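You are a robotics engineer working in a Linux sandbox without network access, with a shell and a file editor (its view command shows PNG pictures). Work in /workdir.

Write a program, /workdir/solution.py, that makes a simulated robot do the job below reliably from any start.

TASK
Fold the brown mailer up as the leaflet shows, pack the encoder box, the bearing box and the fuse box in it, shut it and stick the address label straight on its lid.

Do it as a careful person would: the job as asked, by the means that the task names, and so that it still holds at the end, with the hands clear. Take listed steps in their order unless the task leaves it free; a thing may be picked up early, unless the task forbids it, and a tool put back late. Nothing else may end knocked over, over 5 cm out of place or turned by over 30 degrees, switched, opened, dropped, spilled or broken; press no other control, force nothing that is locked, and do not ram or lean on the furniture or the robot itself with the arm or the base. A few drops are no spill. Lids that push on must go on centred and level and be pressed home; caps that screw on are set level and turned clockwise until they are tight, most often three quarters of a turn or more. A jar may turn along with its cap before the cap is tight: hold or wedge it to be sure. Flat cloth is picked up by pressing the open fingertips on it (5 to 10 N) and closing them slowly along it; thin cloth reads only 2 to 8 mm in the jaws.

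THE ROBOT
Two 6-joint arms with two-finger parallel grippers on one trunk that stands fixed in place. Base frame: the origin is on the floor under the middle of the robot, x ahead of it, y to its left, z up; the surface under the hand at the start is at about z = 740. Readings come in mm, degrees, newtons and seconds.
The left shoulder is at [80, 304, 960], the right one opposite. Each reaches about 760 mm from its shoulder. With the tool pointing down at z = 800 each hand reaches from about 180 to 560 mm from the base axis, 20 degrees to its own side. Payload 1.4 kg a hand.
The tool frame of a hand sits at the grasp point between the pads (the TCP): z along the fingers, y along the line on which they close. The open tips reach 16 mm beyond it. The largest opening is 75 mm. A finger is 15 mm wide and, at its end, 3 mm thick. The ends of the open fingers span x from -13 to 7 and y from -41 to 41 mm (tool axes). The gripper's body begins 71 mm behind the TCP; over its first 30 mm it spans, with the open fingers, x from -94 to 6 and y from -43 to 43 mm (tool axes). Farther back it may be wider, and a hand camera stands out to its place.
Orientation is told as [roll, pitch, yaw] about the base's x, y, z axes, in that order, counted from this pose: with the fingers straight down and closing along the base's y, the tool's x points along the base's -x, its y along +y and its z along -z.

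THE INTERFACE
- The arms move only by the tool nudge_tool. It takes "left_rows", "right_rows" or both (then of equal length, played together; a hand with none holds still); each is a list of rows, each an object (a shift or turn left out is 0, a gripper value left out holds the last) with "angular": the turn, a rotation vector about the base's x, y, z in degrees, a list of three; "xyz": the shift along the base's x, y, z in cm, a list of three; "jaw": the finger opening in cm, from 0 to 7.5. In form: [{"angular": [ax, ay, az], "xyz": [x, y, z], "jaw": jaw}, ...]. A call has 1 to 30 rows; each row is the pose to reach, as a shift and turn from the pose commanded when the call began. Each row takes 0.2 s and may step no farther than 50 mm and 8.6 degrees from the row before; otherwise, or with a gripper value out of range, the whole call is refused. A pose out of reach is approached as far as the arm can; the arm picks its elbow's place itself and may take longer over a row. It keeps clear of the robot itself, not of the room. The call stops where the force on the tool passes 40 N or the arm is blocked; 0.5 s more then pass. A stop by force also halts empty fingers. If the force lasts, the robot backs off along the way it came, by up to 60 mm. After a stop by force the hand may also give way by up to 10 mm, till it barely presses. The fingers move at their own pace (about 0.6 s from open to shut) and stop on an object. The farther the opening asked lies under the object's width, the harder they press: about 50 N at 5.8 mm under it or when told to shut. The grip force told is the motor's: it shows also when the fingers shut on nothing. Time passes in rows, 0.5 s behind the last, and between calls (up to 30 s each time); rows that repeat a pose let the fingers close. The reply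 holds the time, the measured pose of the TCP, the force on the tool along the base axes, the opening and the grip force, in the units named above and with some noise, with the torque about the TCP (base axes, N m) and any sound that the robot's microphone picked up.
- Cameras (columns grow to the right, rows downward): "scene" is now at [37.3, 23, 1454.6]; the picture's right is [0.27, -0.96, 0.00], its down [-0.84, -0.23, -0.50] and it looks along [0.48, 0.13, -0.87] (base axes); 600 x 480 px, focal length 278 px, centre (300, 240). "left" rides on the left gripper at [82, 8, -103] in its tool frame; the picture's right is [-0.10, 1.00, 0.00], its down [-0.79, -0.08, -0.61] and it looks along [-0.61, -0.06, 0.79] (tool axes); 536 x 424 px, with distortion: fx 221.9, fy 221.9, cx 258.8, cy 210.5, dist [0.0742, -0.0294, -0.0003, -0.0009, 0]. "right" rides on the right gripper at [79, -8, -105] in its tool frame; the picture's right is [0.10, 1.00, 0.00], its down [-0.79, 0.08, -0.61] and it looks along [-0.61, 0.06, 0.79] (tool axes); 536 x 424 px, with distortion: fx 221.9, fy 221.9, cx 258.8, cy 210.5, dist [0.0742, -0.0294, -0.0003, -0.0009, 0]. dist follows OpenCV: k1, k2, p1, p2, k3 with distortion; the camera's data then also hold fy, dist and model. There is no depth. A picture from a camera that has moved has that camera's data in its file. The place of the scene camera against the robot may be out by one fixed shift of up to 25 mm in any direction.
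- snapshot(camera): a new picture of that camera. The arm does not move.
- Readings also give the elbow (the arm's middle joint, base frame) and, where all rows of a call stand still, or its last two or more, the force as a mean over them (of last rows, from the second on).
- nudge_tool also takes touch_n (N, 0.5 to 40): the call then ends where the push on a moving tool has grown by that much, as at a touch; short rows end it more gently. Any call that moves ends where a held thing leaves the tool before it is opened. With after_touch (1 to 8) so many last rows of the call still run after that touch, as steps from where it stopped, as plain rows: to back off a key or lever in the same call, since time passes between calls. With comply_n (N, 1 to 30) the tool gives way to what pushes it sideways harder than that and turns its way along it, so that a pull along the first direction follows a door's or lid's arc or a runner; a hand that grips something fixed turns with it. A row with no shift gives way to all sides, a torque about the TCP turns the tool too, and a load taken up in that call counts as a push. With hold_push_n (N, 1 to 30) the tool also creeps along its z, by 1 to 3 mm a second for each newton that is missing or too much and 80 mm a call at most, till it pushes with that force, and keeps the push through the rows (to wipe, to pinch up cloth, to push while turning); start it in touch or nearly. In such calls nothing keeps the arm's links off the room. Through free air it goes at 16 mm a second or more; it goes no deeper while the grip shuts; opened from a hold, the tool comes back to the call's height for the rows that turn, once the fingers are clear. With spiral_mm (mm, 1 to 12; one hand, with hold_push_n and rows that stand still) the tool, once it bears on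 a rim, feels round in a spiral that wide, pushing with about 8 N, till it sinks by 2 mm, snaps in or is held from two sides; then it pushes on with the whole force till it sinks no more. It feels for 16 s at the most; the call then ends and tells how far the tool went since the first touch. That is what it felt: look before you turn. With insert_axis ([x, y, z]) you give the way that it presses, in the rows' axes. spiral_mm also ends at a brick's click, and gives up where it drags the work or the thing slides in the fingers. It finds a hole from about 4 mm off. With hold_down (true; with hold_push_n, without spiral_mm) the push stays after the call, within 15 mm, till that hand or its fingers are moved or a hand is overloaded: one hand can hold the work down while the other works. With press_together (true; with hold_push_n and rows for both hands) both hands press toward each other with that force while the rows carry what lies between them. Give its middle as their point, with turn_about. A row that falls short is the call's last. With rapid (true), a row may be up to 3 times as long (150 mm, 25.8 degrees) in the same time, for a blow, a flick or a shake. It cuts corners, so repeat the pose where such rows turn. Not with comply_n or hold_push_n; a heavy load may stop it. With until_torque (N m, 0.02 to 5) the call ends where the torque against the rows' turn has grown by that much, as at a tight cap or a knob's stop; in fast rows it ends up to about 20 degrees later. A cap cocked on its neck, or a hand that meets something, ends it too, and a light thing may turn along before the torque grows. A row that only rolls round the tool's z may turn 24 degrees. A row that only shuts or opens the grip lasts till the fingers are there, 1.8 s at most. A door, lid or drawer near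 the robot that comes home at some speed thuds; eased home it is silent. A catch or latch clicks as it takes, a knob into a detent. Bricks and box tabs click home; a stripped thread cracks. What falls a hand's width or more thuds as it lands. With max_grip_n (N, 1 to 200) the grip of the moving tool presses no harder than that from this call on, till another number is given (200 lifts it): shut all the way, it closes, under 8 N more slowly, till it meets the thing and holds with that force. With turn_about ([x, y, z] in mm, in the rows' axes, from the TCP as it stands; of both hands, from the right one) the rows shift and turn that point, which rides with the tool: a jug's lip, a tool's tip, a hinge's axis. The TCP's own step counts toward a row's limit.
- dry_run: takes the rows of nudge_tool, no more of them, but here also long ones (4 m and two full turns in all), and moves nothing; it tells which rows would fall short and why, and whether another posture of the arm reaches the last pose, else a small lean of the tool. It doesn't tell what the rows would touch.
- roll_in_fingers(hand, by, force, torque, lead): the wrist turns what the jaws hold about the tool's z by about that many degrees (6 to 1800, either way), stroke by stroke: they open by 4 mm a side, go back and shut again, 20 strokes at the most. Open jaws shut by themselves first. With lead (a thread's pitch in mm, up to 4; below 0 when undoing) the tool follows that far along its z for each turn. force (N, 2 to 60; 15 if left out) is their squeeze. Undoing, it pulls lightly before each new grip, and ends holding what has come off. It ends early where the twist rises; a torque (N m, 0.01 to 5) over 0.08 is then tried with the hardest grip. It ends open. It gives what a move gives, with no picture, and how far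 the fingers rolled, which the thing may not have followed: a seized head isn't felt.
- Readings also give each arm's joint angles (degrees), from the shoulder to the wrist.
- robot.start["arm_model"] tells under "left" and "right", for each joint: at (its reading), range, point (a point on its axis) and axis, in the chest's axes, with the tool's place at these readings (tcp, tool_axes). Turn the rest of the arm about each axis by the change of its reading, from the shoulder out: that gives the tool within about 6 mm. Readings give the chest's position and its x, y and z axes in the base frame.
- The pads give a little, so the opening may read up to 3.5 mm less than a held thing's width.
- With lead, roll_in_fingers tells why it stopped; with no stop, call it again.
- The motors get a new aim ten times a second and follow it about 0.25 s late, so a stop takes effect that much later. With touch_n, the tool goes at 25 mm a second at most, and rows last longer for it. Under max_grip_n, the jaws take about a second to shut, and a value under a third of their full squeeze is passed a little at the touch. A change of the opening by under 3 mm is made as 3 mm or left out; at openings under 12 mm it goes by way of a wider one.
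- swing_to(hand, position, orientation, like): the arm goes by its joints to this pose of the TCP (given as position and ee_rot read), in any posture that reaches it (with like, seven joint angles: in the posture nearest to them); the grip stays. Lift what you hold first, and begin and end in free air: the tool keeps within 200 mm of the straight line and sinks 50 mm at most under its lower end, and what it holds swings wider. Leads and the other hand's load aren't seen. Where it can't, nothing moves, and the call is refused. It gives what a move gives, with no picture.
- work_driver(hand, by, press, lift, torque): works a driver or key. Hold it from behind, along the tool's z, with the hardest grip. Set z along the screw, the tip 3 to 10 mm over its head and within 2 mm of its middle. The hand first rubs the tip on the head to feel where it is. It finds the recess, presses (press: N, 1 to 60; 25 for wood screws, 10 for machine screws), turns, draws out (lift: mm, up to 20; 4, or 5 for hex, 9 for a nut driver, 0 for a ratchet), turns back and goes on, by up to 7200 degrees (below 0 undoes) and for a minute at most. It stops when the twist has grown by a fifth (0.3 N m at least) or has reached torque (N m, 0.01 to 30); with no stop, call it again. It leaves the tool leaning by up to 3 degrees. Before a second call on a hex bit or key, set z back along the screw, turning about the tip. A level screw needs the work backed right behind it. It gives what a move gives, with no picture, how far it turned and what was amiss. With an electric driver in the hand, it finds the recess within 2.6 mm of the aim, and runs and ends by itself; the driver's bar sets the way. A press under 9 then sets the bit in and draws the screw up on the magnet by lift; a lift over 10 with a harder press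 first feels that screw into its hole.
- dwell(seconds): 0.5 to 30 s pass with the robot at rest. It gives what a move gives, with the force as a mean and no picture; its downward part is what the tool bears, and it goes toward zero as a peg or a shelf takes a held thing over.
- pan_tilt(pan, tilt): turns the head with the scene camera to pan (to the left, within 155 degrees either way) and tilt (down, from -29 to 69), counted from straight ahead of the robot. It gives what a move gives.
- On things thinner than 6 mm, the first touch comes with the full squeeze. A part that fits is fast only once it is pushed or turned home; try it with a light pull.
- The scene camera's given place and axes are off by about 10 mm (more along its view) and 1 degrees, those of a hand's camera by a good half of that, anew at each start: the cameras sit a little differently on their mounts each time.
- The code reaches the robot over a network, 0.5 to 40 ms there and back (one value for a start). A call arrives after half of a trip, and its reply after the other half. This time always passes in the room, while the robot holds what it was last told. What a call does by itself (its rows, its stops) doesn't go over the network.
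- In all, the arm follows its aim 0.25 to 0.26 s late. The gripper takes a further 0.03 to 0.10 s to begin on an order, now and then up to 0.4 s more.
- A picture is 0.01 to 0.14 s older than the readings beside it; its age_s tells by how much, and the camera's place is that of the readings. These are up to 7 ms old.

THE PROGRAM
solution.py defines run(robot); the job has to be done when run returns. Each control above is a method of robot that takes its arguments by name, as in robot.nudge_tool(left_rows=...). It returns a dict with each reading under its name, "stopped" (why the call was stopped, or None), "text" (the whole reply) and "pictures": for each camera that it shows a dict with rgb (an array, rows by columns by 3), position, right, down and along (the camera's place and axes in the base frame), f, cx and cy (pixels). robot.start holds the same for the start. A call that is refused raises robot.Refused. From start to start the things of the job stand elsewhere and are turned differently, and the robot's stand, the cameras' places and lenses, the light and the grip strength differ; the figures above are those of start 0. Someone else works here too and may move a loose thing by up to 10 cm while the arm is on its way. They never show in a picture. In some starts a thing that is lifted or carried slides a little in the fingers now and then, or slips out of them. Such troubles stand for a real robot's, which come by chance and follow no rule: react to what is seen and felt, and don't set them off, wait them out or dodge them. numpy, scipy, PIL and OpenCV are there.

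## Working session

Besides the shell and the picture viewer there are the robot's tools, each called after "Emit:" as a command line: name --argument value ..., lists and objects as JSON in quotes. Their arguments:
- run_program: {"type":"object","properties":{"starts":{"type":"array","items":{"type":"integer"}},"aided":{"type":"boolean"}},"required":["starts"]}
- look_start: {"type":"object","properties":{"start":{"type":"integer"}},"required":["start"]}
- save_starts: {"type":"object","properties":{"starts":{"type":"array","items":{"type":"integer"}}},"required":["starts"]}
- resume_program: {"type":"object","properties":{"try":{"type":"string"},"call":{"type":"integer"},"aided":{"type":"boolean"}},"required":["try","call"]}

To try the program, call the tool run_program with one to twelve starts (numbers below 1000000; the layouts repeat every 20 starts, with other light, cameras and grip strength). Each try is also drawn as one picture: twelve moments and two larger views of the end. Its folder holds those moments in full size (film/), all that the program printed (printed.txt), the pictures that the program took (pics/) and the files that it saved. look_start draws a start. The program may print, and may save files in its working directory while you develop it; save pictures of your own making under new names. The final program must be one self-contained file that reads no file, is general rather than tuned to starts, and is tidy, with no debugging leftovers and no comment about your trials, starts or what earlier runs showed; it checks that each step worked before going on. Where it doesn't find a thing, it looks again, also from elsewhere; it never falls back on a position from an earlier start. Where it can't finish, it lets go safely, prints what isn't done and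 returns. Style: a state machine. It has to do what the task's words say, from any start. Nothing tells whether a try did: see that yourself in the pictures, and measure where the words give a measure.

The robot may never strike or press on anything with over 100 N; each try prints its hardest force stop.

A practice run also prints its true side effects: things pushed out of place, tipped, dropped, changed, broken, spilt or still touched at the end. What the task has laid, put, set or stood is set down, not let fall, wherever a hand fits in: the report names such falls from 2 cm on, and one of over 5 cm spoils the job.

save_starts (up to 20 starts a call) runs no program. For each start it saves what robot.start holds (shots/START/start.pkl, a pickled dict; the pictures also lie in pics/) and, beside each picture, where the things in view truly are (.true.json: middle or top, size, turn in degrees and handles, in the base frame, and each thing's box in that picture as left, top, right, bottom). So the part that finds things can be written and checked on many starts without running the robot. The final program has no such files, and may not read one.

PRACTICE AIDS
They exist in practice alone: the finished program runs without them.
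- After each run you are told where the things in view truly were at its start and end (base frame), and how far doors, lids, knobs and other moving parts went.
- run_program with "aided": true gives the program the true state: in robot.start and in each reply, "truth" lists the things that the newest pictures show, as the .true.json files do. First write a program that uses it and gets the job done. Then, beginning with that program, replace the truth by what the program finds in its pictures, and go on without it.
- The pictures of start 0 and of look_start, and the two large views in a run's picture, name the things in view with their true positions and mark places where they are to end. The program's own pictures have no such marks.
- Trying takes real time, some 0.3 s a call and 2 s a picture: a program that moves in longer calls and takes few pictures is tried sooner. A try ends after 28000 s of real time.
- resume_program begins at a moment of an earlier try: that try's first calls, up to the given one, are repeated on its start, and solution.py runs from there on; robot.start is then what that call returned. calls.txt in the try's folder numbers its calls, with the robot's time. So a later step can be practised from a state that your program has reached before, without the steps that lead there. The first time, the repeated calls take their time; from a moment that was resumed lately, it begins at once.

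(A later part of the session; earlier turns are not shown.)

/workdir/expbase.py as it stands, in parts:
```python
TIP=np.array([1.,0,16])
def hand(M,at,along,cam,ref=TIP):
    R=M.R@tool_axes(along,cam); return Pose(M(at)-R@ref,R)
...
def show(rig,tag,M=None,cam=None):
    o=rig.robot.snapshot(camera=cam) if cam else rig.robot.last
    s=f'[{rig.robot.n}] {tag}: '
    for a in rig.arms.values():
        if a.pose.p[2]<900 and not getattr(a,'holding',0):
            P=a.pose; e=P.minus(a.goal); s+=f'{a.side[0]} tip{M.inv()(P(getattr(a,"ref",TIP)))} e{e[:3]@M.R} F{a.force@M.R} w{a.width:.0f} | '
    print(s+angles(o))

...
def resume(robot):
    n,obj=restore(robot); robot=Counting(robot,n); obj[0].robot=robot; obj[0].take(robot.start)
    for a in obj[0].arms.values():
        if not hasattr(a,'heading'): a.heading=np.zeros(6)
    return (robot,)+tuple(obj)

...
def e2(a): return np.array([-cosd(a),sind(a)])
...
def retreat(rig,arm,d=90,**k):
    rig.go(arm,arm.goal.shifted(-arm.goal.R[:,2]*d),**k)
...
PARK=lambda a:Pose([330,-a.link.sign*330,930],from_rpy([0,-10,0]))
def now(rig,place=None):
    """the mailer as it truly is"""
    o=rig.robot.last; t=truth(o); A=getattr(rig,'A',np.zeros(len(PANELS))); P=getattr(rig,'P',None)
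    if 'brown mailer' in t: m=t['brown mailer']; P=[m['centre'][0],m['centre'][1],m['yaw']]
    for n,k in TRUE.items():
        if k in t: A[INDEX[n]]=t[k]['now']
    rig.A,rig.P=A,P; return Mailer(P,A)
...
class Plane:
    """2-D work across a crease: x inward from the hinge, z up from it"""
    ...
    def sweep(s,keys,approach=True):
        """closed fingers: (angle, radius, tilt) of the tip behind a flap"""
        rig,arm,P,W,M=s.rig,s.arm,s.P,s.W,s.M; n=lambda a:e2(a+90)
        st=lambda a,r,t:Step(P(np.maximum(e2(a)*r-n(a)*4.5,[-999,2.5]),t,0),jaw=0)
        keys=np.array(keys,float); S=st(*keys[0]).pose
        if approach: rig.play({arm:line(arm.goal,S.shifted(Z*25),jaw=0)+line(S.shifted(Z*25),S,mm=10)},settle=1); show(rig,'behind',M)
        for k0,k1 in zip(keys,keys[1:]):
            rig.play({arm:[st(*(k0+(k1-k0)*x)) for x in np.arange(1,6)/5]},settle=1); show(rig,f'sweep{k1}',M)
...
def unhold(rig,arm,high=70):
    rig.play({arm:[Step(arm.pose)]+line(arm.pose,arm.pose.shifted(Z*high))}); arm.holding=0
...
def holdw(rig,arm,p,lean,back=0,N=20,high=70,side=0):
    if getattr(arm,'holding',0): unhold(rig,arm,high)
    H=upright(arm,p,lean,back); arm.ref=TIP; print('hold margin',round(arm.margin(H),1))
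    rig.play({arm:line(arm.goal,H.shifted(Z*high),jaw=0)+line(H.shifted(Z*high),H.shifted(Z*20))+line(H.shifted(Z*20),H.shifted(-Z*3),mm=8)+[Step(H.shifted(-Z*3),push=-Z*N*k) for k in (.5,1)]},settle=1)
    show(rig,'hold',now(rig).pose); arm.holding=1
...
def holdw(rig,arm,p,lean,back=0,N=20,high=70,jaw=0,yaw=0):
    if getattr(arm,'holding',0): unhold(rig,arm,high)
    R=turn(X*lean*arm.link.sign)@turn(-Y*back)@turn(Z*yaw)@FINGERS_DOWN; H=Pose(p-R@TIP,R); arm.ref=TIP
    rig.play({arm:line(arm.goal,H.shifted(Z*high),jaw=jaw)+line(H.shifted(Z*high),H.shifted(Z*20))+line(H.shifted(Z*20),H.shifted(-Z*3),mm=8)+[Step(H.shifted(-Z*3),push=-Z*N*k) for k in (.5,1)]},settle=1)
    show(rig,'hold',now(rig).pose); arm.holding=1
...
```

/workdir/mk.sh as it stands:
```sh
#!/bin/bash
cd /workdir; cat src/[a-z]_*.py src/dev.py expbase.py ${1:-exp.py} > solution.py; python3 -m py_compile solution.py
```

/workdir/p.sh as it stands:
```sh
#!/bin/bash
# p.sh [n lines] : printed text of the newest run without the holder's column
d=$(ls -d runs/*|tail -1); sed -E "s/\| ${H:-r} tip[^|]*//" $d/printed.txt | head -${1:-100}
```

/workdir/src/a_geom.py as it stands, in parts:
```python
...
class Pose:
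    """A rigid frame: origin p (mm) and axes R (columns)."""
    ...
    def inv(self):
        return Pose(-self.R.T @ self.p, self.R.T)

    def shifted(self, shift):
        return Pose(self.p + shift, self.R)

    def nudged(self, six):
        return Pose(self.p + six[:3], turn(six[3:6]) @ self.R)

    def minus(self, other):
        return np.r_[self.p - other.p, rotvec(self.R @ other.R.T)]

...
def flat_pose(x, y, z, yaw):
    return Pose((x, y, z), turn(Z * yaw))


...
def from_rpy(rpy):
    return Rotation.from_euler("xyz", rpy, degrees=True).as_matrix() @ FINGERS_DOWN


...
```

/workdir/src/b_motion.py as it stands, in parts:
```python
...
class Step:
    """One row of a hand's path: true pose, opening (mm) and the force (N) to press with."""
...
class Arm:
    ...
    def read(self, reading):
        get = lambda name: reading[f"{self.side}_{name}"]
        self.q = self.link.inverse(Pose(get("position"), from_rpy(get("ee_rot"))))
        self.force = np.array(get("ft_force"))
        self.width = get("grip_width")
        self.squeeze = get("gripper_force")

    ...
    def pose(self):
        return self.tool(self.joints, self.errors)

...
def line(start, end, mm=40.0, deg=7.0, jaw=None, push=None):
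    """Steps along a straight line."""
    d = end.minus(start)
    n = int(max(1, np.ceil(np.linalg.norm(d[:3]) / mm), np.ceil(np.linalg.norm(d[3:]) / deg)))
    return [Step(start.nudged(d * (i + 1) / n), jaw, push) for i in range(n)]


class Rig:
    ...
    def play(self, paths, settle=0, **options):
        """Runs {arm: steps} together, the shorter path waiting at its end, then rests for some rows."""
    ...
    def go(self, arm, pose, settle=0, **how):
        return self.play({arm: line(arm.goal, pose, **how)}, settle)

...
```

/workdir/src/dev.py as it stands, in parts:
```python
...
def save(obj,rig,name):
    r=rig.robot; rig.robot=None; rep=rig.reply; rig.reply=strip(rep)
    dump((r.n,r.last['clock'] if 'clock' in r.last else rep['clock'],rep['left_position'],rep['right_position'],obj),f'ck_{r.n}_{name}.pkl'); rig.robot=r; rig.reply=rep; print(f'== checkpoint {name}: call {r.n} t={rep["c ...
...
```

Emit:
resume_program --try "051_start4" --call 39 --aided true

```text
start 4: the program ran to its end; ended at 141 s after 43 calls; force stops 0; side effects: parcel is still touched; picture: runs/062_start4/film.png
truly, at the start (base frame, mm): brown mailer middle [381.0, 39.0, 741.0], turned -94.0 degrees; encoder box middle [578.0, 373.0, 748.0], turned 28.0 degrees; brown mailer inside top [385.0, 39.0, 743.0], turned -94.0 degrees; bearing box middle [576.0, 457.0, 748.0], turned 180.0 degrees; fuse box middle [517.0, 258.0, 748.0], turned -120.0 degrees; address label middle [377.0, -287.0, 815.0], turned -67.0 degrees; label feeder middle [420.0, -268.0, 777.0], turned -67.0 degrees; brown mailer right inner wall middle [368.0, -165.0, 741.0], turned to -0.0 degrees (shut 90.0, open 0.0); brown mailer right wall top middle [371.0, -126.0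, 741.0], turned to -0.0 degrees (shut 90.0, open 0.0); brown mailer right outer wall middle [373.0, -86.0, 741.0], turned to -0.0 degrees (shut 90.0, open 0.0); brown mailer right front ear middle [293.0, -61.0, 741.0], turned to -0.0 degrees (shut 90.0, open 0.0); brown mailer right back ear middle [456.0, -71.0, 741.0], turned to 0.0 degrees (shut 90.0, open 0.0); brown mailer left inner wall middle [394.0, 242.0, 741.0], turned to -0.0 degrees (shut 90.0, open 0.0); brown mailer right lid wing middle [537.0, -74.0, 741.0], turned to 0.0 degrees (shut 90.0, open 0.0)
truly, at the end (base frame, mm): brown mailer middle [383.0, 60.0, 741.0], turned -11.0 degrees; encoder box middle [578.0, 373.0, 748.0], turned 28.0 degrees; brown mailer inside top [384.0, 64.0, 743.0], turned -11.0 degrees; bearing box middle [576.0, 457.0, 748.0], turned 180.0 degrees; fuse box middle [327.0, 523.0, 748.0], turned -155.0 degrees; address label middle [377.0, -287.0, 815.0], turned -67.0 degrees; brown mailer lid middle [403.0, 161.0, 845.0], turned to -0.3 degrees (shut 90.0, open 0.0); brown mailer front wall middle [367.0, -19.0, 753.0], turned to 18.7 degrees (shut 90.0, open 0.0); brown mailer tuck flap middle [409.0, 189.0, 916.0], turned to 17.8 degrees (shut 90.0, open 0.0); brown mailer back wall middle [395.0, 123.0, 774.0], turned to 61.2 degrees (shut 90.0, open 0.0); brown mailer right lid wing middle [504.0, 141.0, 843.0], turned to -1.0 degrees (shut 90.0, open 0.0); brown mailer left lid wing middle [302.0, 181.0, 844.0], turned to 0.4 degrees (shut 90.0, open 0.0); brown mailer right front ear middle [471.0, -39.0, 753.0], turned to 0.1 degrees (shut 90.0, open 0.0); brown mailer left front ear middle [264.0, 3.0, 753.0], turned to 0.4 degrees (shut 90.0, open 0.0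); brown mailer right outer wall middle [505.0, 35.0, 742.0], turned to 0.0 degrees (shut 90.0, open 0.0); brown mailer right back ear middle [499.0, 101.0, 772.0], turned to 0.2 degrees (shut 90.0, open 0.0)
truly, parts that move: brown mailer right inner wall turns from 90 (shut) to 0 (open) degrees: -0 at the start, -0 to -0 on the way, -0 at the end; brown mailer right wall top turns from 90 (shut) to 0 (open) degrees: -0 at the start, -0 to 0.1 on the way, 0.1 at the end; brown mailer right outer wall turns from 90 (shut) to 0 (open) degrees: -0 at the start, -0 to 0.1 on the way, 0 at the end; brown mailer right front ear turns from 90 (shut) to 0 (open) degrees: -0 at the start, -0 to 0.1 on the way, 0.1 at the end; brown mailer right back ear turns from 90 (shut) to 0 (open) degrees: 0 at the start, 0 to 0.2 on the way, 0.2 at the end; brown mailer left inner wall turns from 90 (shut) to 0 (open) degrees: -0 at the start, -0 to -0 on the way, -0 at the end; brown mailer right lid wing turns from 90 (shut) to 0 (open) degrees: 0 at the start, -3.8 to 0.2 on the way, -1 at the end; brown mailer left back ear turns from 90 (shut) to 0 (open) degrees: 0.6 at the start, 0.5 to 0.6 on the way, 0.5 at the end
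] tilt42 sq4.5 w64.0 tilt40.7: l tip[  0.9 210.7   2.1] e[-0.4 -0.4  1.8] F[-4.9  3.  24.7] w64 | M[383, 62, 742] -11 t0 T=43
[61] off sq0.0 w67.4 tilt30.4: l tip[  1.2 223.8  47.1] e[-0.6  3.4  2.5] F[ 3.1 -0.  -1.5] w67 | M[383, 62, 742] -11 t0 T=19
[64] slid sq0.2 w75.0 tilt-5.4: l tip[ -29.4 -123.9   -3.3] e[ 0.5 -8.4 -1.3] F[ 3.4 -6.7  1.3] w75 | M[383, 62, 742] -11 t0 
[65] down sq0.1 w74.9 tilt-1.9: l tip[ -29.1 -124.1   -2.4] e[ 1.  -0.   0.4] F[ 4.3 -2.9 10. ] w75 | M[383, 62, 742] -11 t0 
[66] firm sq5.0 w70.0 tilt-1.1: l tip[-29.  -50.1   1.2] e[-0.4 -1.5  0. ] F[ 2.6 -5.2 21.9] w70 | M[383, 60, 742] -11 t0 F=1
[67] tilt22 sq5.8 w69.3 tilt19.9: l tip[-27.6 -50.7   2. ] e[ 0.6 -0.1  1. ] F[ 1.1 -4.5 22.3] w69 | M[383, 60, 741] -11 t0 F=22
[68] tilt45 sq5.7 w69.4 tilt43.4: l tip[-28.6 -49.4   3. ] e[0.1 1.3 2.6] F[-1.2 -1.3 27.5] w69 | M[383, 60, 741] -11 t0 F=45
[70] off sq0.2 w72.5 tilt33.1: l tip[-27.  -65.6  46.6] e[ 1.4 -5.   2.2] F[-0.4  0.8 -3.4] w72 | M[383, 60, 742] -11 t0 F=19
[72] hold: l tip[-69.6 110.3  94.3] e[-2.1  2.6  0.3] F[ 3.3  1.  -1. ] w72 | r tip[ -4.2 -30.6  -2.3] e[-3.9 -2.5  0.7] F[ 2.   2.4 18.3] w0 | M[383, 60, 741] -11 t0 F=19
== checkpoint cracked: call 72 t=123.8
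[73] behind: l tip[ -2.1 292.8  -1.6] e[-2.1  1.3 -2.6] F[-2.6 -2.1  2.1] w0 | M[383, 60, 741] -11 t0 F=19 T=19
[74] sweep[  0. 208.  38.]: l tip[ -2.2 266.1   0.4] e[-2.3 11.4 -0.4] F[ 3.5  8.5 -0.9] w0 | M[383, 60, 741] -11 t0 F=19 T=20
[75] sweep[ 35. 200.  38.]: l tip[ -2.4 218.3 107.9] e[-2.2  5.1 -1.4] F[ 6.5  4.4 -1.3] w0 | M[383, 60, 742] -11 t0 F=19 B=18 Lid=13 T=31
[76] sweep[ 75. 195.  42.]: M[383, 60, 741] -11 t0 F=19 B=61 Lid=12 T=29
[77] sweep[ 90. 140.  42.]: l tip[ -0.2  50.  139.7] e[-0.2 -0.7  1. ] F[0.4 2.2 2.7] w0 | M[383, 60, 741] -11 t0 F=19 B=86 Lid=7 T=21
[78] sweep[100.  55.  40.]: l tip[-1.5 42.8 70.9] e[-1.4  1.7 17.2] F[-0.2  2.3  8.1] w0 | M[383, 60, 741] -11 t0 F=19 B=95 T=20
[79] sweep[143.  55.  35.]: l tip[ 0.9  7.5 48.2] e[ 0.9  2.6 12.7] F[-2.4  3.6  7.2] w0 | M[383, 60, 741] -11 t0 F=19 B=130 Lid=-6 T=18 Rw=-4
[80] sweep[100.  55.  35.]: l tip[-0.3 44.1 52.8] e[-0.3  2.8 -0.7] F[ 0.3  0.8 -2.3] w0 | M[383, 60, 741] -11 t0 F=19 B=96 T=18 Rw=-1
[81] sweep[70. 62. 50.]: l tip[-0.7 75.1 52.1] e[-0.7  3.  -3. ] F[-4.5 -1.6  0.9] w0 | M[383, 60, 741] -11 t0 F=19 B=65 T=18 Rw=-1
[82] off: l tip[  3.8 105.4  81.1] e[3.6 2.8 0.2] F[-0.3 -1.  -1.6] w0 | M[383, 60, 741] -11 t0 F=19 B=61 T=18 Rw=-1
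== checkpoint back: call 82 t=141.3
```

```bash
cd /workdir && H=x ./p.sh 16 | cut -c1-260
```

```text
restored /workdir/runs/051_start4/ck_39_spun.pkl 0.2
clock: 67.7
left_position: [246.3, 439.5, 929.1]
left_ee_rot: [-2.6, -6.5, 1.8]
left_ft_force: [-2.5, -3.4, -2.0]
left_ft_torque: [-0.05, -0.1, 0.04]
left_grip_width: 0.0
left_gripper_force: 40.4
left_joint angles: [-35.0, -3.2, 0.0, 118.5, 60.6, 84.3, -33.1]
left_elbow: [64.0, 303.0, 1223.9]
right_
after swing [ 0.8  0.3 -8.  -0.2  0.2  0.9]
resync says [ 0.  -0.2  0.1 -0.  -0.   0.1]
clock: 71.1
left_position: [246.5, 439.9, 929.3]
left_ee_rot: [-2.5, -6.6, 1.8]
```

```bash
cd /workdir && cat > exp.py <<'EOF'
def main(robot):
    robot,rig,*M=resume(robot); L,R=rig.left,rig.right; M=now(rig).pose
    unhold(rig,R,30); rig.go(R,R.goal.shifted(Z*20-Y*90))
    rig.go(L,L.goal.shifted(Y*90+Z*20)); rig.go(L,Pose([230,330,1010],from_rpy([0,0,0]))); rig.go(L,Pose([240,90,1000],from_rpy([0,0,0])))
    holdw(rig,L,M([-135,-5,0]),0,jaw=50,yaw=-12)
    p=Plane(rig,R,M,(50,-46.5),-Y,cam=-X)
    p.sweep([(0,90,38),(0,60,38),(45,55,40),(90,55,35),(137,55,30),(100,55,35),(65,58,45)])
    retreat(rig,R,40); show(rig,'off',M)
    unhold(rig,L,100); show(rig,'off',M,'scene')
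    save((rig,M),rig,'front')
EOF
./mk.sh
```

```text
(no output)
```

Emit:
resume_program --try "062_start4" --call 82 --aided true

```text
start 4: the program ran to its end; ended at 145 s after 3 calls; force stops 0; side effects: none; picture: runs/063_start4/film.png
truly, at the start (base frame, mm): brown mailer middle [381.0, 39.0, 741.0], turned -94.0 degrees; encoder box middle [578.0, 373.0, 748.0], turned 28.0 degrees; brown mailer inside top [385.0, 39.0, 743.0], turned -94.0 degrees; bearing box middle [576.0, 457.0, 748.0], turned 180.0 degrees; fuse box middle [517.0, 258.0, 748.0], turned -120.0 degrees; address label middle [377.0, -287.0, 815.0], turned -67.0 degrees; label feeder middle [420.0, -268.0, 777.0], turned -67.0 degrees; brown mailer right inner wall middle [368.0, -165.0, 741.0], turned to -0.0 degrees (shut 90.0, open 0.0); brown mailer right wall top middle [371.0, -126.0, 741.0], turned to -0.0 degrees (shut 90.0, open 0.0); brown mailer right outer wall middle [373.0, -86.0, 741.0], turned to -0.0 degrees (shut 90.0, open 0.0); brown mailer right front ear middle [293.0, -61.0, 741.0], turned to -0.0 degrees (shut 90.0, open 0.0); brown mailer right back ear middle [456.0, -71.0, 741.0], turned to 0.0 degrees (shut 90.0, open 0.0); brown mailer left inner wall middle [394.0, 242.0, 741.0], turned to -0.0 degrees (shut 90.0, open 0.0); brown mailer right lid wing middle [537.0, -74.0, 741.0], turned to 0.0 degrees (shut 90.0, open 0.0)
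truly, at the end (base frame, mm): brown mailer middle [383.0, 60.0, 741.0], turned -11.0 degrees; encoder box middle [578.0, 373.0, 748.0], turned 28.0 degrees; brown mailer inside top [384.0, 64.0, 743.0], turned -11.0 degrees; bearing box middle [576.0, 457.0, 748.0], turned 180.0 degrees; fuse box middle [327.0, 523.0, 748.0], turned -155.0 degrees; address label middle [377.0, -287.0, 815.0], turned -67.0 degrees; brown mailer front wall middle [367.0, -19.0, 753.0], turned to 18.7 degrees (shut 90.0, open 0.0); brown mailer tuck flap middle [409.0, 190.0, 916.0], turned to 17.8 degrees (shut 90.0, open 0.0); brown mailer lid middle [403.0, 162.0, 844.0], turned to -0.3 degrees (shut 90.0, open 0.0); brown mailer right front ear middle [470.0, -39.0, 753.0], turned to 0.1 degrees (shut 90.0, open 0.0); brown mailer left lid wing middle [302.0, 182.0, 843.0], turned to 0.4 degrees (shut 90.0, open 0.0); brown mailer left front ear middle [264.0, 3.0, 753.0], turned to 0.4 degrees (shut 90.0, open 0.0); brown mailer right lid wing middle [505.0, 141.0, 843.0], turned to -1.0 degrees (shut 90.0, open 0.0); brown mailer back wall middle [395.0, 123.0, 774.0], turned to 60.9 degrees (shut 90.0, open 0.0); brown mailer right outer wall middle [505.0, 35.0, 742.0], turned to 0.0 degrees (shut 90.0, open 0.0); brown mailer left back ear middle [292.0, 143.0, 772.0], turned to 0.5 degrees (shut 90.0, open 0.0)
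truly, parts that move: brown mailer right inner wall turns from 90 (shut) to 0 (open) degrees: -0 at the start, -0 to -0 on the way, -0 at the end; brown mailer right wall top turns from 90 (shut) to 0 (open) degrees: -0 at the start, -0 to 0.1 on the way, 0.1 at the end; brown mailer right outer wall turns from 90 (shut) to 0 (open) degrees: -0 at the start, -0 to 0.1 on the way, 0 at the end; brown mailer right front ear turns from 90 (shut) to 0 (open) degrees: -0 at the start, -0 to 0.1 on the way, 0.1 at the end; brown mailer right back ear turns from 90 (shut) to 0 (open) degrees: 0 at the start, 0 to 0.2 on the way, 0.2 at the end; brown mailer left inner wall turns from 90 (shut) to 0 (open) degrees: -0 at the start, -0 to -0 on the way, -0 at the end; brown mailer right lid wing turns from 90 (shut) to 0 (open) degrees: 0 at the start, -3.8 to 0.2 on the way, -1 at the end; brown mailer left back ear turns from 90 (shut) to 0 (open) degrees: 0.6 at the start, 0.5 to 0.6 on the way, 0.5 at the end
restored /workdir/runs/062_start4/ck_82_back.pkl 0.2
OUT OF REACH left 1.5 [ 230.  330. 1010.]
aborted
```

```bash
cd /workdir && sed -i 's/Pose(\[230,330,1010\],from_rpy(\[0,0,0\]))/Pose([235,330,925],from_rpy([0,-5,0]))/; s/Pose(\[240,90,1000\],from_rpy(\[0,0,0\]))/Pose([240,85,925],from_rpy([0,-5,0]))/' exp.py && ./mk.sh
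```

```text
(no output)
```

Emit:
resume_program --try "062_start4" --call 82 --aided true

```text
start 4: the program ran to its end; ended at 152 s after 6 calls; force stops 0; side effects: parcel left side is still touched; picture: runs/064_start4/film.png
truly, at the start (base frame, mm): brown mailer middle [381.0, 39.0, 741.0], turned -94.0 degrees; encoder box middle [578.0, 373.0, 748.0], turned 28.0 degrees; brown mailer inside top [385.0, 39.0, 743.0], turned -94.0 degrees; bearing box middle [576.0, 457.0, 748.0], turned 180.0 degrees; fuse box middle [517.0, 258.0, 748.0], turned -120.0 degrees; address label middle [377.0, -287.0, 815.0], turned -67.0 degrees; label feeder middle [420.0, -268.0, 777.0], turned -67.0 degrees; brown mailer right inner wall middle [368.0, -165.0, 741.0], turned to -0.0 degrees (shut 90.0, open 0.0); brown mailer right wall top middle [371.0, -126.0, 741.0], turned to -0.0 degrees (shut 90.0, open 0.0); brown mailer right outer wall middle [373.0, -86.0, 741.0], turned to -0.0 degrees (shut 90.0, open 0.0); brown mailer right front ear middle [293.0, -61.0, 741.0], turned to -0.0 degrees (shut 90.0, open 0.0); brown mailer right back ear middle [456.0, -71.0, 741.0], turned to 0.0 degrees (shut 90.0, open 0.0); brown mailer left inner wall middle [394.0, 242.0, 741.0], turned to -0.0 degrees (shut 90.0, open 0.0); brown mailer right lid wing middle [537.0, -74.0, 741.0], turned to 0.0 degrees (shut 90.0, open 0.0)
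truly, at the end (base frame, mm): brown mailer middle [383.0, 60.0, 742.0], turned -11.0 degrees; brown mailer inside top [384.0, 64.0, 743.0], turned -11.0 degrees; address label middle [377.0, -287.0, 815.0], turned -67.0 degrees; brown mailer left outer wall middle [260.0, 84.0, 741.0], turned to -0.0 degrees (shut 90.0, open 0.0); brown mailer left wall top middle [221.0, 92.0, 741.0], turned to 0.5 degrees (shut 90.0, open 0.0); brown mailer left inner wall middle [183.0, 100.0, 742.0], turned to -0.0 degrees (shut 90.0, open 0.0); brown mailer front wall middle [367.0, -19.0, 753.0], turned to 18.7 degrees (shut 90.0, open 0.0); brown mailer left back ear middle [292.0, 143.0, 772.0], turned to 0.5 degrees (shut 90.0, open 0.0); brown mailer left front ear middle [264.0, 3.0, 753.0], turned to 0.4 degrees (shut 90.0, open 0.0); brown mailer right front ear middle [470.0, -39.0, 753.0], turned to 0.1 degrees (shut 90.0, open 0.0); brown mailer left lid wing middle [302.0, 182.0, 843.0], turned to 0.4 degrees (shut 90.0, open 0.0); brown mailer back wall middle [396.0, 123.0, 773.0], turned to 60.6 degrees (shut 90.0, open 0.0); brown mailer right outer wall middle [505.0, 35.0, 742.0], turned to 0.0 degrees (shut 90.0, open 0.0); brown mailer lid middle [403.0, 162.0, 844.0], turned to -0.3 degrees (shut 90.0, open 0.0); label feeder middle [420.0, -268.0, 777.0], turned -67.0 degrees; brown mailer right wall top middle [545.0, 28.0, 742.0], turned to 0.0 degrees (shut 90.0, open 0.0)
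truly, parts that move: brown mailer right inner wall turns from 90 (shut) to 0 (open) degrees: -0 at the start, -0 to -0 on the way, -0 at the end; brown mailer right wall top turns from 90 (shut) to 0 (open) degrees: -0 at the start, -0 to -0 on the way, 0 at the end; brown mailer right outer wall turns from 90 (shut) to 0 (open) degrees: -0 at the start, -0 to -0 on the way, 0 at the end; brown mailer right front ear turns from 90 (shut) to 0 (open) degrees: -0 at the start, -0 to 0.1 on the way, 0.1 at the end; brown mailer right back ear turns from 90 (shut) to 0 (open) degrees: 0 at the start, 0 to 0.2 on the way, 0.2 at the end; brown mailer left inner wall turns from 90 (shut) to 0 (open) degrees: -0 at the start, -0 to -0 on the way, -0 at the end; brown mailer right lid wing turns from 90 (shut) to 0 (open) degrees: 0 at the start, -1 to 0 on the way, -1 at the end; brown mailer lid turns from 90 (shut) to 0 (open) degrees: -0.3 at the start, -0.3 to -0.3 on the way, -0.3 at the end
restored /workdir/runs/062_start4/ck_82_back.pkl 0.2
call cut short: None ["left hand out of reach, approached as far as the arm can: row 10 (row 10: the arm would meet the robot's body; short by 12.0 mm and 2.0 degrees)"]
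aborted
```

```bash
cd /workdir && sed -i 's/holdw(rig,L,M(\[-135,-5,0\]),0,jaw=50,yaw=-12)/holdw(rig,L,M([-128,10,0]),0,back=-3,jaw=40,yaw=-62,N=15)/' exp.py && ./mk.sh
```

```text
(no output)
```

Emit:
resume_program --try "062_start4" --call 82 --aided true

```text
start 4: the program ran to its end; ended at 162 s after 11 calls; force stops 0; side effects: parcel left side is still touched; parcel front is still touched; picture: runs/065_start4/film.png
truly, at the start (base frame, mm): brown mailer middle [381.0, 39.0, 741.0], turned -94.0 degrees; encoder box middle [578.0, 373.0, 748.0], turned 28.0 degrees; brown mailer inside top [385.0, 39.0, 743.0], turned -94.0 degrees; bearing box middle [576.0, 457.0, 748.0], turned 180.0 degrees; fuse box middle [517.0, 258.0, 748.0], turned -120.0 degrees; address label middle [377.0, -287.0, 815.0], turned -67.0 degrees; label feeder middle [420.0, -268.0, 777.0], turned -67.0 degrees; brown mailer right inner wall middle [368.0, -165.0, 741.0], turned to -0.0 degrees (shut 90.0, open 0.0); brown mailer right wall top middle [371.0, -126.0, 741.0], turned to -0.0 degrees (shut 90.0, open 0.0); brown mailer right outer wall middle [373.0, -86.0, 741.0], turned to -0.0 degrees (shut 90.0, open 0.0); brown mailer right front ear middle [293.0, -61.0, 741.0], turned to -0.0 degrees (shut 90.0, open 0.0); brown mailer right back ear middle [456.0, -71.0, 741.0], turned to 0.0 degrees (shut 90.0, open 0.0); brown mailer left inner wall middle [394.0, 242.0, 741.0], turned to -0.0 degrees (shut 90.0, open 0.0); brown mailer right lid wing middle [537.0, -74.0, 741.0], turned to 0.0 degrees (shut 90.0, open 0.0)
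truly, at the end (base frame, mm): brown mailer middle [392.0, 81.0, 742.0], turned -2.0 degrees; brown mailer inside top [392.0, 85.0, 744.0], turned -2.0 degrees; address label middle [377.0, -287.0, 815.0], turned -67.0 degrees; brown mailer left outer wall middle [267.0, 86.0, 741.0], turned to 0.4 degrees (shut 90.0, open 0.0); brown mailer left wall top middle [227.0, 88.0, 741.0], turned to 0.5 degrees (shut 90.0, open 0.0); brown mailer left back ear middle [289.0, 149.0, 771.0], turned to 0.7 degrees (shut 90.0, open 0.0); brown mailer front wall middle [389.0, 21.0, 776.0], turned to 69.0 degrees (shut 90.0, open 0.0); brown mailer right front ear middle [495.0, 17.0, 775.0], turned to 0.1 degrees (shut 90.0, open 0.0); brown mailer left inner wall middle [188.0, 89.0, 742.0], turned to -0.0 degrees (shut 90.0, open 0.0); brown mailer right outer wall middle [517.0, 75.0, 743.0], turned to -0.1 degrees (shut 90.0, open 0.0); brown mailer left lid wing middle [293.0, 192.0, 841.0], turned to 0.4 degrees (shut 90.0, open 0.0); brown mailer back wall middle [395.0, 146.0, 773.0], turned to 58.7 degrees (shut 90.0, open 0.0); brown mailer right wall top middle [557.0, 74.0, 743.0], turned to 0.0 degrees (shut 90.0, open 0.0); brown mailer right back ear middle [500.0, 141.0, 772.0], turned to 0.2 degrees (shut 90.0, open 0.0); brown mailer lid middle [396.0, 189.0, 843.0], turned to -0.3 degrees (shut 90.0, open 0.0); brown mailer right inner wall middle [596.0, 72.0, 743.0], turned to -0.0 degrees (shut 90.0, open 0.0)
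truly, parts that move: brown mailer right inner wall turns from 90 (shut) to 0 (open) degrees: -0 at the start, -0 to -0 on the way, -0 at the end; brown mailer right wall top turns from 90 (shut) to 0 (open) degrees: -0 at the start, -0 to -0 on the way, 0 at the end; brown mailer right outer wall turns from 90 (shut) to 0 (open) degrees: -0 at the start, -0.1 to -0 on the way, -0.1 at the end; brown mailer right front ear turns from 90 (shut) to 0 (open) degrees: -0 at the start, -0 to 0.1 on the way, 0.1 at the end; brown mailer right back ear turns from 90 (shut) to 0 (open) degrees: 0 at the start, 0 to 0.2 on the way, 0.2 at the end; brown mailer left inner wall turns from 90 (shut) to 0 (open) degrees: -0 at the start, -0 to -0 on the way, -0 at the end; brown mailer right lid wing turns from 90 (shut) to 0 (open) degrees: 0 at the start, -1 to 0 on the way, -1 at the end; brown mailer lid turns from 90 (shut) to 0 (open) degrees: -0.3 at the start, -0.3 to -0.3 on the way, -0.3 at the end
restored /workdir/runs/062_start4/ck_82_back.pkl 0.2
[88] hold: l tip[-129.1   12.     1.5] e[-1.1  1.9  4.4] F[-2.3  0.3 18. ] w40 | r tip[  14.3 -121.5   48.9] e[ 0.6 -2.8  0.6] F[ 3.1  3.  -2.3] w0 | M[383, 60, 742] -11 t0 F=19 B=61
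[89] behind: r tip[  51.4 -137.7    1.6] e[ 1.3 -1.2  0.6] F[ 1.5 -0.3  2.6] w0 | M[383, 60, 742] -11 t0 F=19 B=61
[90] sweep[ 0. 60. 38.]: r tip[  50.9 -108.3    1.7] e[ 0.8 -1.7  0.8] F[-4.1 -3.7  2.4] w0 | M[383, 60, 742] -11 t0 F=19 B=61
[91] sweep[45. 55. 40.]: r tip[ 50.1 -99.7  25.5] e[  0.2 -10.7  -8.3] F[-0.2 -2.2 -3.5] w0 | M[383, 60, 745] -11 t3 F=34 B=61 Lo=3
[92] sweep[90. 55. 35.]: r tip[ 60.  -65.   45.9] e[  9.4 -13.4  -7.2] F[-2.6 -5.9 -0.2] w0 | M[389, 72, 746] -6 t3 F=55 B=59 Lo=3
call cut short: None ['right hand out of reach, approached as far as the arm can: row 4 (row 4: the arm would meet the other arm; short by 11.0 mm and 1.0 degrees)']
aborted
```

```bash
cd /workdir && cat >> expbase.py <<'EOF'
def sweep(s,keys,mom=100,approach=True,rows=5):
    """closed fingers: (angle, radius, tilt) of the tip behind a flap"""
    rig,arm,P,W,M=s.rig,s.arm,s.P,s.W,s.M; n=lambda a:e2(a+90)
    st=lambda a,r,t,f=0:Step(P(np.maximum(e2(a)*r-n(a)*4.5,[-999,2.5]),t,0),jaw=0,push=W(n(a)*f*mom/r))
    keys=np.array(keys,float); S=st(*keys[0]).pose
    if approach: rig.play({arm:line(arm.goal,S.shifted(Z*25),jaw=0)+line(S.shifted(Z*25),S,mm=10)},settle=1); show(rig,'behind',M)
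    for k0,k1 in zip(keys,keys[1:]):
        rig.play({arm:[st(*(k0+(k1-k0)*x),f=(k1[0]>k0[0])*1.2) for x in np.arange(1,rows+1)/rows]},settle=1); show(rig,f'sweep{k1}',M)
EOF
cat > exp.py <<'EOF'
def main(robot):
    robot,rig,*M=resume(robot); L,R=rig.left,rig.right; M=now(rig).pose
    unhold(rig,R,30); rig.go(R,R.goal.shifted(Z*20-Y*110))
    rig.go(L,L.goal.shifted(Y*110+Z*20)); rig.go(L,Pose([235,330,925],from_rpy([0,-5,0]))); rig.go(L,Pose([235,80,925],from_rpy([0,-5,0])))
    holdw(rig,L,M([-45,2,0]),13,yaw=-12,N=15,high=120)
    p=Plane(rig,R,M,(45,-46.5),-Y,cam=-X)
    sweep(p,[(0,90,40),(0,60,40),(45,58,45),(90,58,45),(112,58,45),(90,58,45),(55,58,45)])
    retreat(rig,R,40); show(rig,'off',M)
    unhold(rig,L,110); show(rig,'off',M,'scene')
    save((rig,M),rig,'front')
EOF
./mk.sh
```

```text
(no output)
```

Emit:
resume_program --try "062_start4" --call 82 --aided true

```text
start 4: the program ran to its end; ended at 168 s after 16 calls; force stops 0; side effects: none; picture: runs/066_start4/film.png
truly, at the start (base frame, mm): brown mailer middle [381.0, 39.0, 741.0], turned -94.0 degrees; encoder box middle [578.0, 373.0, 748.0], turned 28.0 degrees; brown mailer inside top [385.0, 39.0, 743.0], turned -94.0 degrees; bearing box middle [576.0, 457.0, 748.0], turned 180.0 degrees; fuse box middle [517.0, 258.0, 748.0], turned -120.0 degrees; address label middle [377.0, -287.0, 815.0], turned -67.0 degrees; label feeder middle [420.0, -268.0, 777.0], turned -67.0 degrees; brown mailer right inner wall middle [368.0, -165.0, 741.0], turned to -0.0 degrees (shut 90.0, open 0.0); brown mailer right wall top middle [371.0, -126.0, 741.0], turned to -0.0 degrees (shut 90.0, open 0.0); brown mailer right outer wall middle [373.0, -86.0, 741.0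], turned to -0.0 degrees (shut 90.0, open 0.0); brown mailer right front ear middle [293.0, -61.0, 741.0], turned to -0.0 degrees (shut 90.0, open 0.0); brown mailer right back ear middle [456.0, -71.0, 741.0], turned to 0.0 degrees (shut 90.0, open 0.0); brown mailer left inner wall middle [394.0, 242.0, 741.0], turned to -0.0 degrees (shut 90.0, open 0.0); brown mailer right lid wing middle [537.0, -74.0, 741.0], turned to 0.0 degrees (shut 90.0, open 0.0)
truly, at the end (base frame, mm): brown mailer middle [383.0, 60.0, 741.0], turned -11.0 degrees; encoder box middle [578.0, 373.0, 748.0], turned 28.0 degrees; brown mailer inside top [384.0, 64.0, 743.0], turned -11.0 degrees; address label middle [377.0, -287.0, 815.0], turned -67.0 degrees; brown mailer front wall middle [370.0, -8.0, 770.0], turned to 50.8 degrees (shut 90.0, open 0.0); brown mailer right front ear middle [473.0, -27.0, 769.0], turned to 0.1 degrees (shut 90.0, open 0.0); brown mailer lid middle [403.0, 162.0, 845.0], turned to -0.3 degrees (shut 90.0, open 0.0); brown mailer left lid wing middle [302.0, 181.0, 843.0], turned to 0.4 degrees (shut 90.0, open 0.0); brown mailer back wall middle [395.0, 123.0, 774.0], turned to 60.9 degrees (shut 90.0, open 0.0); brown mailer left back ear middle [292.0, 143.0, 772.0], turned to 0.5 degrees (shut 90.0, open 0.0); brown mailer tuck flap middle [409.0, 190.0, 916.0], turned to 17.8 degrees (shut 90.0, open 0.0); brown mailer left front ear middle [266.0, 13.0, 769.0], turned to 0.4 degrees (shut 90.0, open 0.0); brown mailer left outer wall middle [260.0, 84.0, 742.0], turned to 0.0 degrees (shut 90.0, open 0.0); brown mailer right outer wall middle [506.0, 36.0, 742.0], turned to 0.0 degrees (shut 90.0, open 0.0); brown mailer right lid wing middle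 [504.0, 142.0, 843.0], turned to -1.0 degrees (shut 90.0, open 0.0); brown mailer left wall top middle [221.0, 92.0, 742.0], turned to -0.0 degrees (shut 90.0, open 0.0)
truly, parts that move: brown mailer right inner wall turns from 90 (shut) to 0 (open) degrees: -0 at the start, -0 to -0 on the way, -0 at the end; brown mailer right wall top turns from 90 (shut) to 0 (open) degrees: -0 at the start, -0 to -0 on the way, 0 at the end; brown mailer right outer wall turns from 90 (shut) to 0 (open) degrees: -0 at the start, -0 to -0 on the way, 0 at the end; brown mailer right front ear turns from 90 (shut) to 0 (open) degrees: -0 at the start, -0 to 0.1 on the way, 0.1 at the end; brown mailer right back ear turns from 90 (shut) to 0 (open) degrees: 0 at the start, 0 to 0.2 on the way, 0.2 at the end; brown mailer left inner wall turns from 90 (shut) to 0 (open) degrees: -0 at the start, -0 to -0 on the way, -0 at the end; brown mailer right lid wing turns from 90 (shut) to 0 (open) degrees: 0 at the start, -1 to 0 on the way, -1 at the end; brown mailer lid turns from 90 (shut) to 0 (open) degrees: -0.3 at the start, -0.3 to -0.3 on the way, -0.3 at the end
restored /workdir/runs/062_start4/ck_82_back.pkl 0.2
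[88] hold: l tip[-43.5   7.1   1.4] e[1.4 4.9 4.5] F[-0.5  1.4 17.8] w0 | r tip[  20.  -140.9   49.2] e[ 2.4 -2.5  0.8] F[ 4.8  2.2 -2.3] w0 | M[383, 60, 741] -11 t0 F=19 B=61
[89] behind: r tip[  43.6 -138.5    0.1] e[-1.3 -1.9 -0.9] F[-0.9  0.   2.8] w0 | M[383, 60, 741] -11 t0 F=19 B=61
[90] sweep[ 0. 60. 40.]: r tip[  44.6 -108.2    1.1] e[-0.3 -1.7  0.1] F[-3.  -3.4  2.4] w0 | M[383, 60, 741] -11 t0 F=19 B=61
[91] sweep[45. 58. 45.]: r tip[ 45.8 -93.9  33.7] e[ 0.8 -3.  -2.5] F[ 4.6 -1.5 -5.5] w0 | M[383, 60, 741] -11 t0 F=43 B=61
[92] sweep[90. 58. 45.]: r tip[ 45.5 -57.5  52.5] e[ 0.5 -6.2 -3.7] F[-4.  -6.3  1.4] w0 | M[383, 60, 741] -11 t0 F=81 B=61
[93] sweep[112.  58.  45.]: r tip[ 45.  -36.4  49.5] e[ 0.  -7.1 -4.2] F[-3.3 -6.8  2.8] w0 | M[383, 60, 741] -11 t0 F=103 B=61
[94] sweep[90. 58. 45.]: r tip[ 43.8 -58.6  47.9] e[-1.1 -7.2 -8.3] F[ 3.   2.5 -3.2] w0 | M[383, 60, 741] -11 t0 F=79 B=61
[95] sweep[55. 58. 45.]: r tip[ 42.9 -85.1  40.2] e[-1.9 -1.6 -3.2] F[0.6 0.7 1.7] w0 | M[383, 60, 741] -11 t0 F=52 B=61
[96] off: r tip[  50.9 -110.3   77. ] e[5.6 1.2 5.1] F[ 3.   1.1 -1.4] w0 | M[383, 60, 741] -11 t0 F=51 B=61
[98] off: l tip[-35.3   3.8 113.9] e[ 7.5 -3.1  2.4] F[-0.2 -0.9 -2.2] w0 | r tip[  46.6 -112.4   75.8] e[ 1.5 -0.7  4. ] F[ 2.7  1.8 -1.4] w0 | M[383, 60, 741] -11 t0 F=51 B=61 T=18 Rw=-1
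== checkpoint front: call 98 t=167.5
```

```bash
cd /workdir && cat >> expbase.py <<'EOF'
def carry(rig,arm,to,u=-25,z=38):
    m=now(rig); M=m.pose; F=m[('wall',-1)]; v=-46.5-(z+12)/np.tan(np.radians(max(F,45))); arm.ref=TIP
    H=hand(M,[u,v,z],-Z,-X)
    rig.play({arm:line(arm.goal,H.shifted(Z*65),jaw=62)+line(H.shifted(Z*65),H,mm=20)},settle=1)
    rig.play({arm:[Step(H,jaw=0)]},settle=3,max_grip_n=200); show(rig,'pinched',M)
    M2=M.shifted(M.R@[0,v+46.5,0]); G=M2.inv()*H; T=flat_pose(to[0],to[1],743,to[2]); d=T.minus(M2); n=int(max(abs(d[5])/6,np.linalg.norm(d[:3])/20))+1
    rig.play({arm:[Step(M2.nudged(d*(k+1)/n)*G) for k in range(n)]},settle=1); show(rig,'carried',T)
    H=arm.goal; rig.play({arm:[Step(H,jaw=j) for j in (12,25,40,62)]+line(H,H.shifted(Z*65),mm=20)}); show(rig,'off',T)
EOF
cat > exp.py <<'EOF'
def main(robot):
    robot,rig,*M=resume(robot); L,R=rig.left,rig.right
    rig.go(R,PARK(R))
    carry(rig,L,(390,40,-90))
    rig.go(L,L.goal.shifted(Y*200-X*30)); rig.go(L,PARK(L))
    show(rig,'off',now(rig).pose,'scene')
    save((rig,M),rig,'turned')
EOF
./mk.sh
```

```text
(no output)
```

Emit:
resume_program --try "066_start4" --call 98 --aided true

```text
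start 4: the program ran to its end; ended at 184 s after 8 calls; force stops 0; side effects: none; picture: runs/067_start4/film.png
truly, at the start (base frame, mm): brown mailer middle [381.0, 39.0, 741.0], turned -94.0 degrees; encoder box middle [578.0, 373.0, 748.0], turned 28.0 degrees; brown mailer inside top [385.0, 39.0, 743.0], turned -94.0 degrees; bearing box middle [576.0, 457.0, 748.0], turned 180.0 degrees; fuse box middle [517.0, 258.0, 748.0], turned -120.0 degrees; address label middle [377.0, -287.0, 815.0], turned -67.0 degrees; label feeder middle [420.0, -268.0, 777.0], turned -67.0 degrees; brown mailer right inner wall middle [368.0, -165.0, 741.0], turned to -0.0 degrees (shut 90.0, open 0.0); brown mailer right wall top middle [371.0, -126.0, 741.0], turned to -0.0 degrees (shut 90.0, open 0.0); brown mailer right outer wall middle [373.0, -86.0, 741.0], turned to -0.0 degrees (shut 90.0, open 0.0); brown mailer right front ear middle [293.0, -61.0, 741.0], turned to -0.0 degrees (shut 90.0, open 0.0); brown mailer right back ear middle [456.0, -71.0, 741.0], turned to 0.0 degrees (shut 90.0, open 0.0); brown mailer left inner wall middle [394.0, 242.0, 741.0], turned to -0.0 degrees (shut 90.0, open 0.0); brown mailer right lid wing middle [537.0, -74.0, 741.0], turned to 0.0 degrees (shut 90.0, open 0.0)
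truly, at the end (base frame, mm): brown mailer middle [446.0, 51.0, 741.0], turned -79.0 degrees; encoder box middle [578.0, 373.0, 748.0], turned 28.0 degrees; brown mailer inside top [450.0, 52.0, 743.0], turned -79.0 degrees; fuse box middle [327.0, 523.0, 748.0], turned -155.0 degrees; address label middle [377.0, -287.0, 815.0], turned -67.0 degrees; label feeder middle [420.0, -268.0, 777.0], turned -67.0 degrees; brown mailer left inner wall middle [407.0, 251.0, 742.0], turned to -0.0 degrees (shut 90.0, open 0.0); brown mailer left wall top middle [415.0, 213.0, 742.0], turned to 0.0 degrees (shut 90.0, open 0.0); brown mailer left front ear middle [359.0, 142.0, 769.0], turned to 0.4 degrees (shut 90.0, open 0.0); brown mailer left outer wall middle [422.0, 174.0, 742.0], turned to 0.4 degrees (shut 90.0, open 0.0); brown mailer left lid wing middle [534.0, 174.0, 839.0], turned to 0.4 degrees (shut 90.0, open 0.0); brown mailer left back ear middle [490.0, 167.0, 771.0], turned to 0.5 degrees (shut 90.0, open 0.0); brown mailer right inner wall middle [485.0, -149.0, 742.0], turned to -0.3 degrees (shut 90.0, open 0.0); brown mailer right front ear middle [399.0, -65.0, 769.0], turned to 0.1 degrees (shut 90.0, open 0.0); brown mailer right wall top middle [478.0, -111.0, 742.0], turned to -0.3 degrees (shut 90.0, open 0.0); brown mailer front wall middle [378.0, 38.0, 770.0], turned to 50.8 degrees (shut 90.0, open 0.0)
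truly, parts that move: brown mailer right inner wall turns from 90 (shut) to 0 (open) degrees: -0 at the start, -0.3 to -0 on the way, -0.3 at the end; brown mailer right wall top turns from 90 (shut) to 0 (open) degrees: -0 at the start, -0.3 to -0 on the way, -0.3 at the end; brown mailer right outer wall turns from 90 (shut) to 0 (open) degrees: -0 at the start, -3.5 to 0.3 on the way, 0.3 at the end; brown mailer right front ear turns from 90 (shut) to 0 (open) degrees: -0 at the start, -0 to 0.1 on the way, 0.1 at the end; brown mailer right back ear turns from 90 (shut) to 0 (open) degrees: 0 at the start, 0 to 0.2 on the way, 0.2 at the end; brown mailer left inner wall turns from 90 (shut) to 0 (open) degrees: -0 at the start, -0 to -0 on the way, -0 at the end; brown mailer right lid wing turns from 90 (shut) to 0 (open) degrees: 0 at the start, -1 to 0 on the way, -1 at the end; brown mailer lid turns from 90 (shut) to 0 (open) degrees: -0.3 at the start, -0.3 to -0.3 on the way, -0.3 at the end
restored /workdir/runs/066_start4/ck_98_front.pkl 1.2
[101] pinched: l tip[-20.2 -81.1  59.1] e[ 4.3  6.1 21.1] F[ 1.4 -1.4  0.9] w2 | M[384, 25, 745] -10 t3 F=87 B=58 Lo=2
[102] carried: l tip[-23.8 -10.2  54.5] e[ 0.8 34.1 16.3] F[3.5 5.9 1.3] w3 | M[442, 47, 744] -78 t2 F=79 B=58 Lo=2 Ro=-4
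[103] off: l tip[-26.8 -44.7 102.2] e[-1.7  1.8 -0.8] F[-0.  -0.9 -1.8] w62 | M[446, 51, 741] -79 t0 F=51 B=57
[106] off: M[446, 51, 741] -79 t0 F=51
== checkpoint turned: call 106 t=184.2
```

```bash
cd /workdir && python3 - <<'EOF'
s=open('expbase.py').read()
s=s.replace("""    rig.play({arm:[Step(H,jaw=0)]},settle=3,max_grip_n=200); show(rig,'pinched',M)
    M2=M.shifted(M.R@[0,v+46.5,0]); G=M2.inv()*H;""","""    rig.play({arm:[Step(H.shifted(M.R@[0,(-46.5-v)*k/6,12*k/6]),jaw=62-62*k/6) for k in range(1,7)]},settle=2,max_grip_n=200); show(rig,'pinched',M)
    q=M.inv()(arm.pose(TIP)); H=hand(M,q+Z*2,-Z,-X)
    M2=M.shifted(M.R@[0,q[1]+46.5,0]); G=M2.inv()*H;""")
open('expbase.py','w').write(s)
EOF
./mk.sh
```

```text
(no output)
```

Emit:
resume_program --try "066_start4" --call 98 --aided true

```text
start 4: the program ran to its end; ended at 185 s after 8 calls; force stops 0; side effects: none; picture: runs/068_start4/film.png
truly, at the start (base frame, mm): brown mailer middle [381.0, 39.0, 741.0], turned -94.0 degrees; encoder box middle [578.0, 373.0, 748.0], turned 28.0 degrees; brown mailer inside top [385.0, 39.0, 743.0], turned -94.0 degrees; bearing box middle [576.0, 457.0, 748.0], turned 180.0 degrees; fuse box middle [517.0, 258.0, 748.0], turned -120.0 degrees; address label middle [377.0, -287.0, 815.0], turned -67.0 degrees; label feeder middle [420.0, -268.0, 777.0], turned -67.0 degrees; brown mailer right inner wall middle [368.0, -165.0, 741.0], turned to -0.0 degrees (shut 90.0, open 0.0); brown mailer right wall top middle [371.0, -126.0, 741.0], turned to -0.0 degrees (shut 90.0, open 0.0); brown mailer right outer wall middle [373.0, -86.0, 741.0], turned to -0.0 degrees (shut 90.0, open 0.0); brown mailer right front ear middle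 [293.0, -61.0, 741.0], turned to -0.0 degrees (shut 90.0, open 0.0); brown mailer right back ear middle [456.0, -71.0, 741.0], turned to 0.0 degrees (shut 90.0, open 0.0); brown mailer left inner wall middle [394.0, 242.0, 741.0], turned to -0.0 degrees (shut 90.0, open 0.0); brown mailer right lid wing middle [537.0, -74.0, 741.0], turned to 0.0 degrees (shut 90.0, open 0.0)
truly, at the end (base frame, mm): brown mailer middle [434.0, 52.0, 741.0], turned -78.0 degrees; encoder box middle [578.0, 373.0, 748.0], turned 28.0 degrees; brown mailer inside top [438.0, 53.0, 743.0], turned -78.0 degrees; fuse box middle [327.0, 523.0, 748.0], turned -155.0 degrees; address label middle [377.0, -287.0, 815.0], turned -67.0 degrees; label feeder middle [420.0, -268.0, 777.0], turned -67.0 degrees; brown mailer left inner wall middle [393.0, 252.0, 742.0], turned to -0.0 degrees (shut 90.0, open 0.0); brown mailer left wall top middle [401.0, 213.0, 742.0], turned to -0.0 degrees (shut 90.0, open 0.0); brown mailer left front ear middle [346.0, 141.0, 769.0], turned to 0.4 degrees (shut 90.0, open 0.0); brown mailer left outer wall middle [409.0, 174.0, 742.0], turned to 0.4 degrees (shut 90.0, open 0.0); brown mailer left lid wing middle [523.0, 176.0, 838.0], turned to 0.4 degrees (shut 90.0, open 0.0); brown mailer left back ear middle [478.0, 168.0, 771.0], turned to 0.5 degrees (shut 90.0, open 0.0); brown mailer right inner wall middle [475.0, -148.0, 742.0], turned to -0.0 degrees (shut 90.0, open 0.0); brown mailer right front ear middle [389.0, -65.0, 769.0], turned to 0.1 degrees (shut 90.0, open 0.0); brown mailer right wall top middle [468.0, -110.0, 742.0], turned to 0.0 degrees (shut 90.0, open 0.0); brown mailer front wall middle [366.0, 38.0, 770.0], turned to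 50.8 degrees (shut 90.0, open 0.0)
truly, parts that move: brown mailer right inner wall turns from 90 (shut) to 0 (open) degrees: -0 at the start, -0 to -0 on the way, -0 at the end; brown mailer right wall top turns from 90 (shut) to 0 (open) degrees: -0 at the start, -0 to -0 on the way, 0 at the end; brown mailer right outer wall turns from 90 (shut) to 0 (open) degrees: -0 at the start, -1.5 to 0.1 on the way, 0.1 at the end; brown mailer right front ear turns from 90 (shut) to 0 (open) degrees: -0 at the start, -0 to 0.1 on the way, 0.1 at the end; brown mailer right back ear turns from 90 (shut) to 0 (open) degrees: 0 at the start, 0 to 0.2 on the way, 0.2 at the end; brown mailer left inner wall turns from 90 (shut) to 0 (open) degrees: -0 at the start, -0 to -0 on the way, -0 at the end; brown mailer right lid wing turns from 90 (shut) to 0 (open) degrees: 0 at the start, -1 to 0 on the way, -1 at the end; brown mailer front wall turns from 90 (shut) to 0 (open) degrees: 50.8 at the start, 50.8 to 88.9 on the way, 50.8 at the end
restored /workdir/runs/066_start4/ck_98_front.pkl 1.2
[101] pinched: l tip[-22.2 -47.9  52.4] e[ 2.6 -1.5  2.4] F[ 5.7 -4.8 -0.8] w3 | M[386, 59, 741] -11 t0 F=89 B=56
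[102] carried: l tip[-23.1 -20.5  57.8] e[-1.  24.3  3.3] F[ 4.2  7.6 -1.3] w4 | M[432, 51, 745] -76 t3 F=76 B=56 Lo=1 Ro=-2
[103] off: l tip[-23.5 -45.5 119.4] e[-1.3  0.9  0. ] F[-0.1 -0.2 -3. ] w62 | M[434, 52, 741] -78 t0 F=51 B=56
[106] off: M[434, 52, 741] -78 t0 F=51
== checkpoint turned: call 106 t=184.8
```

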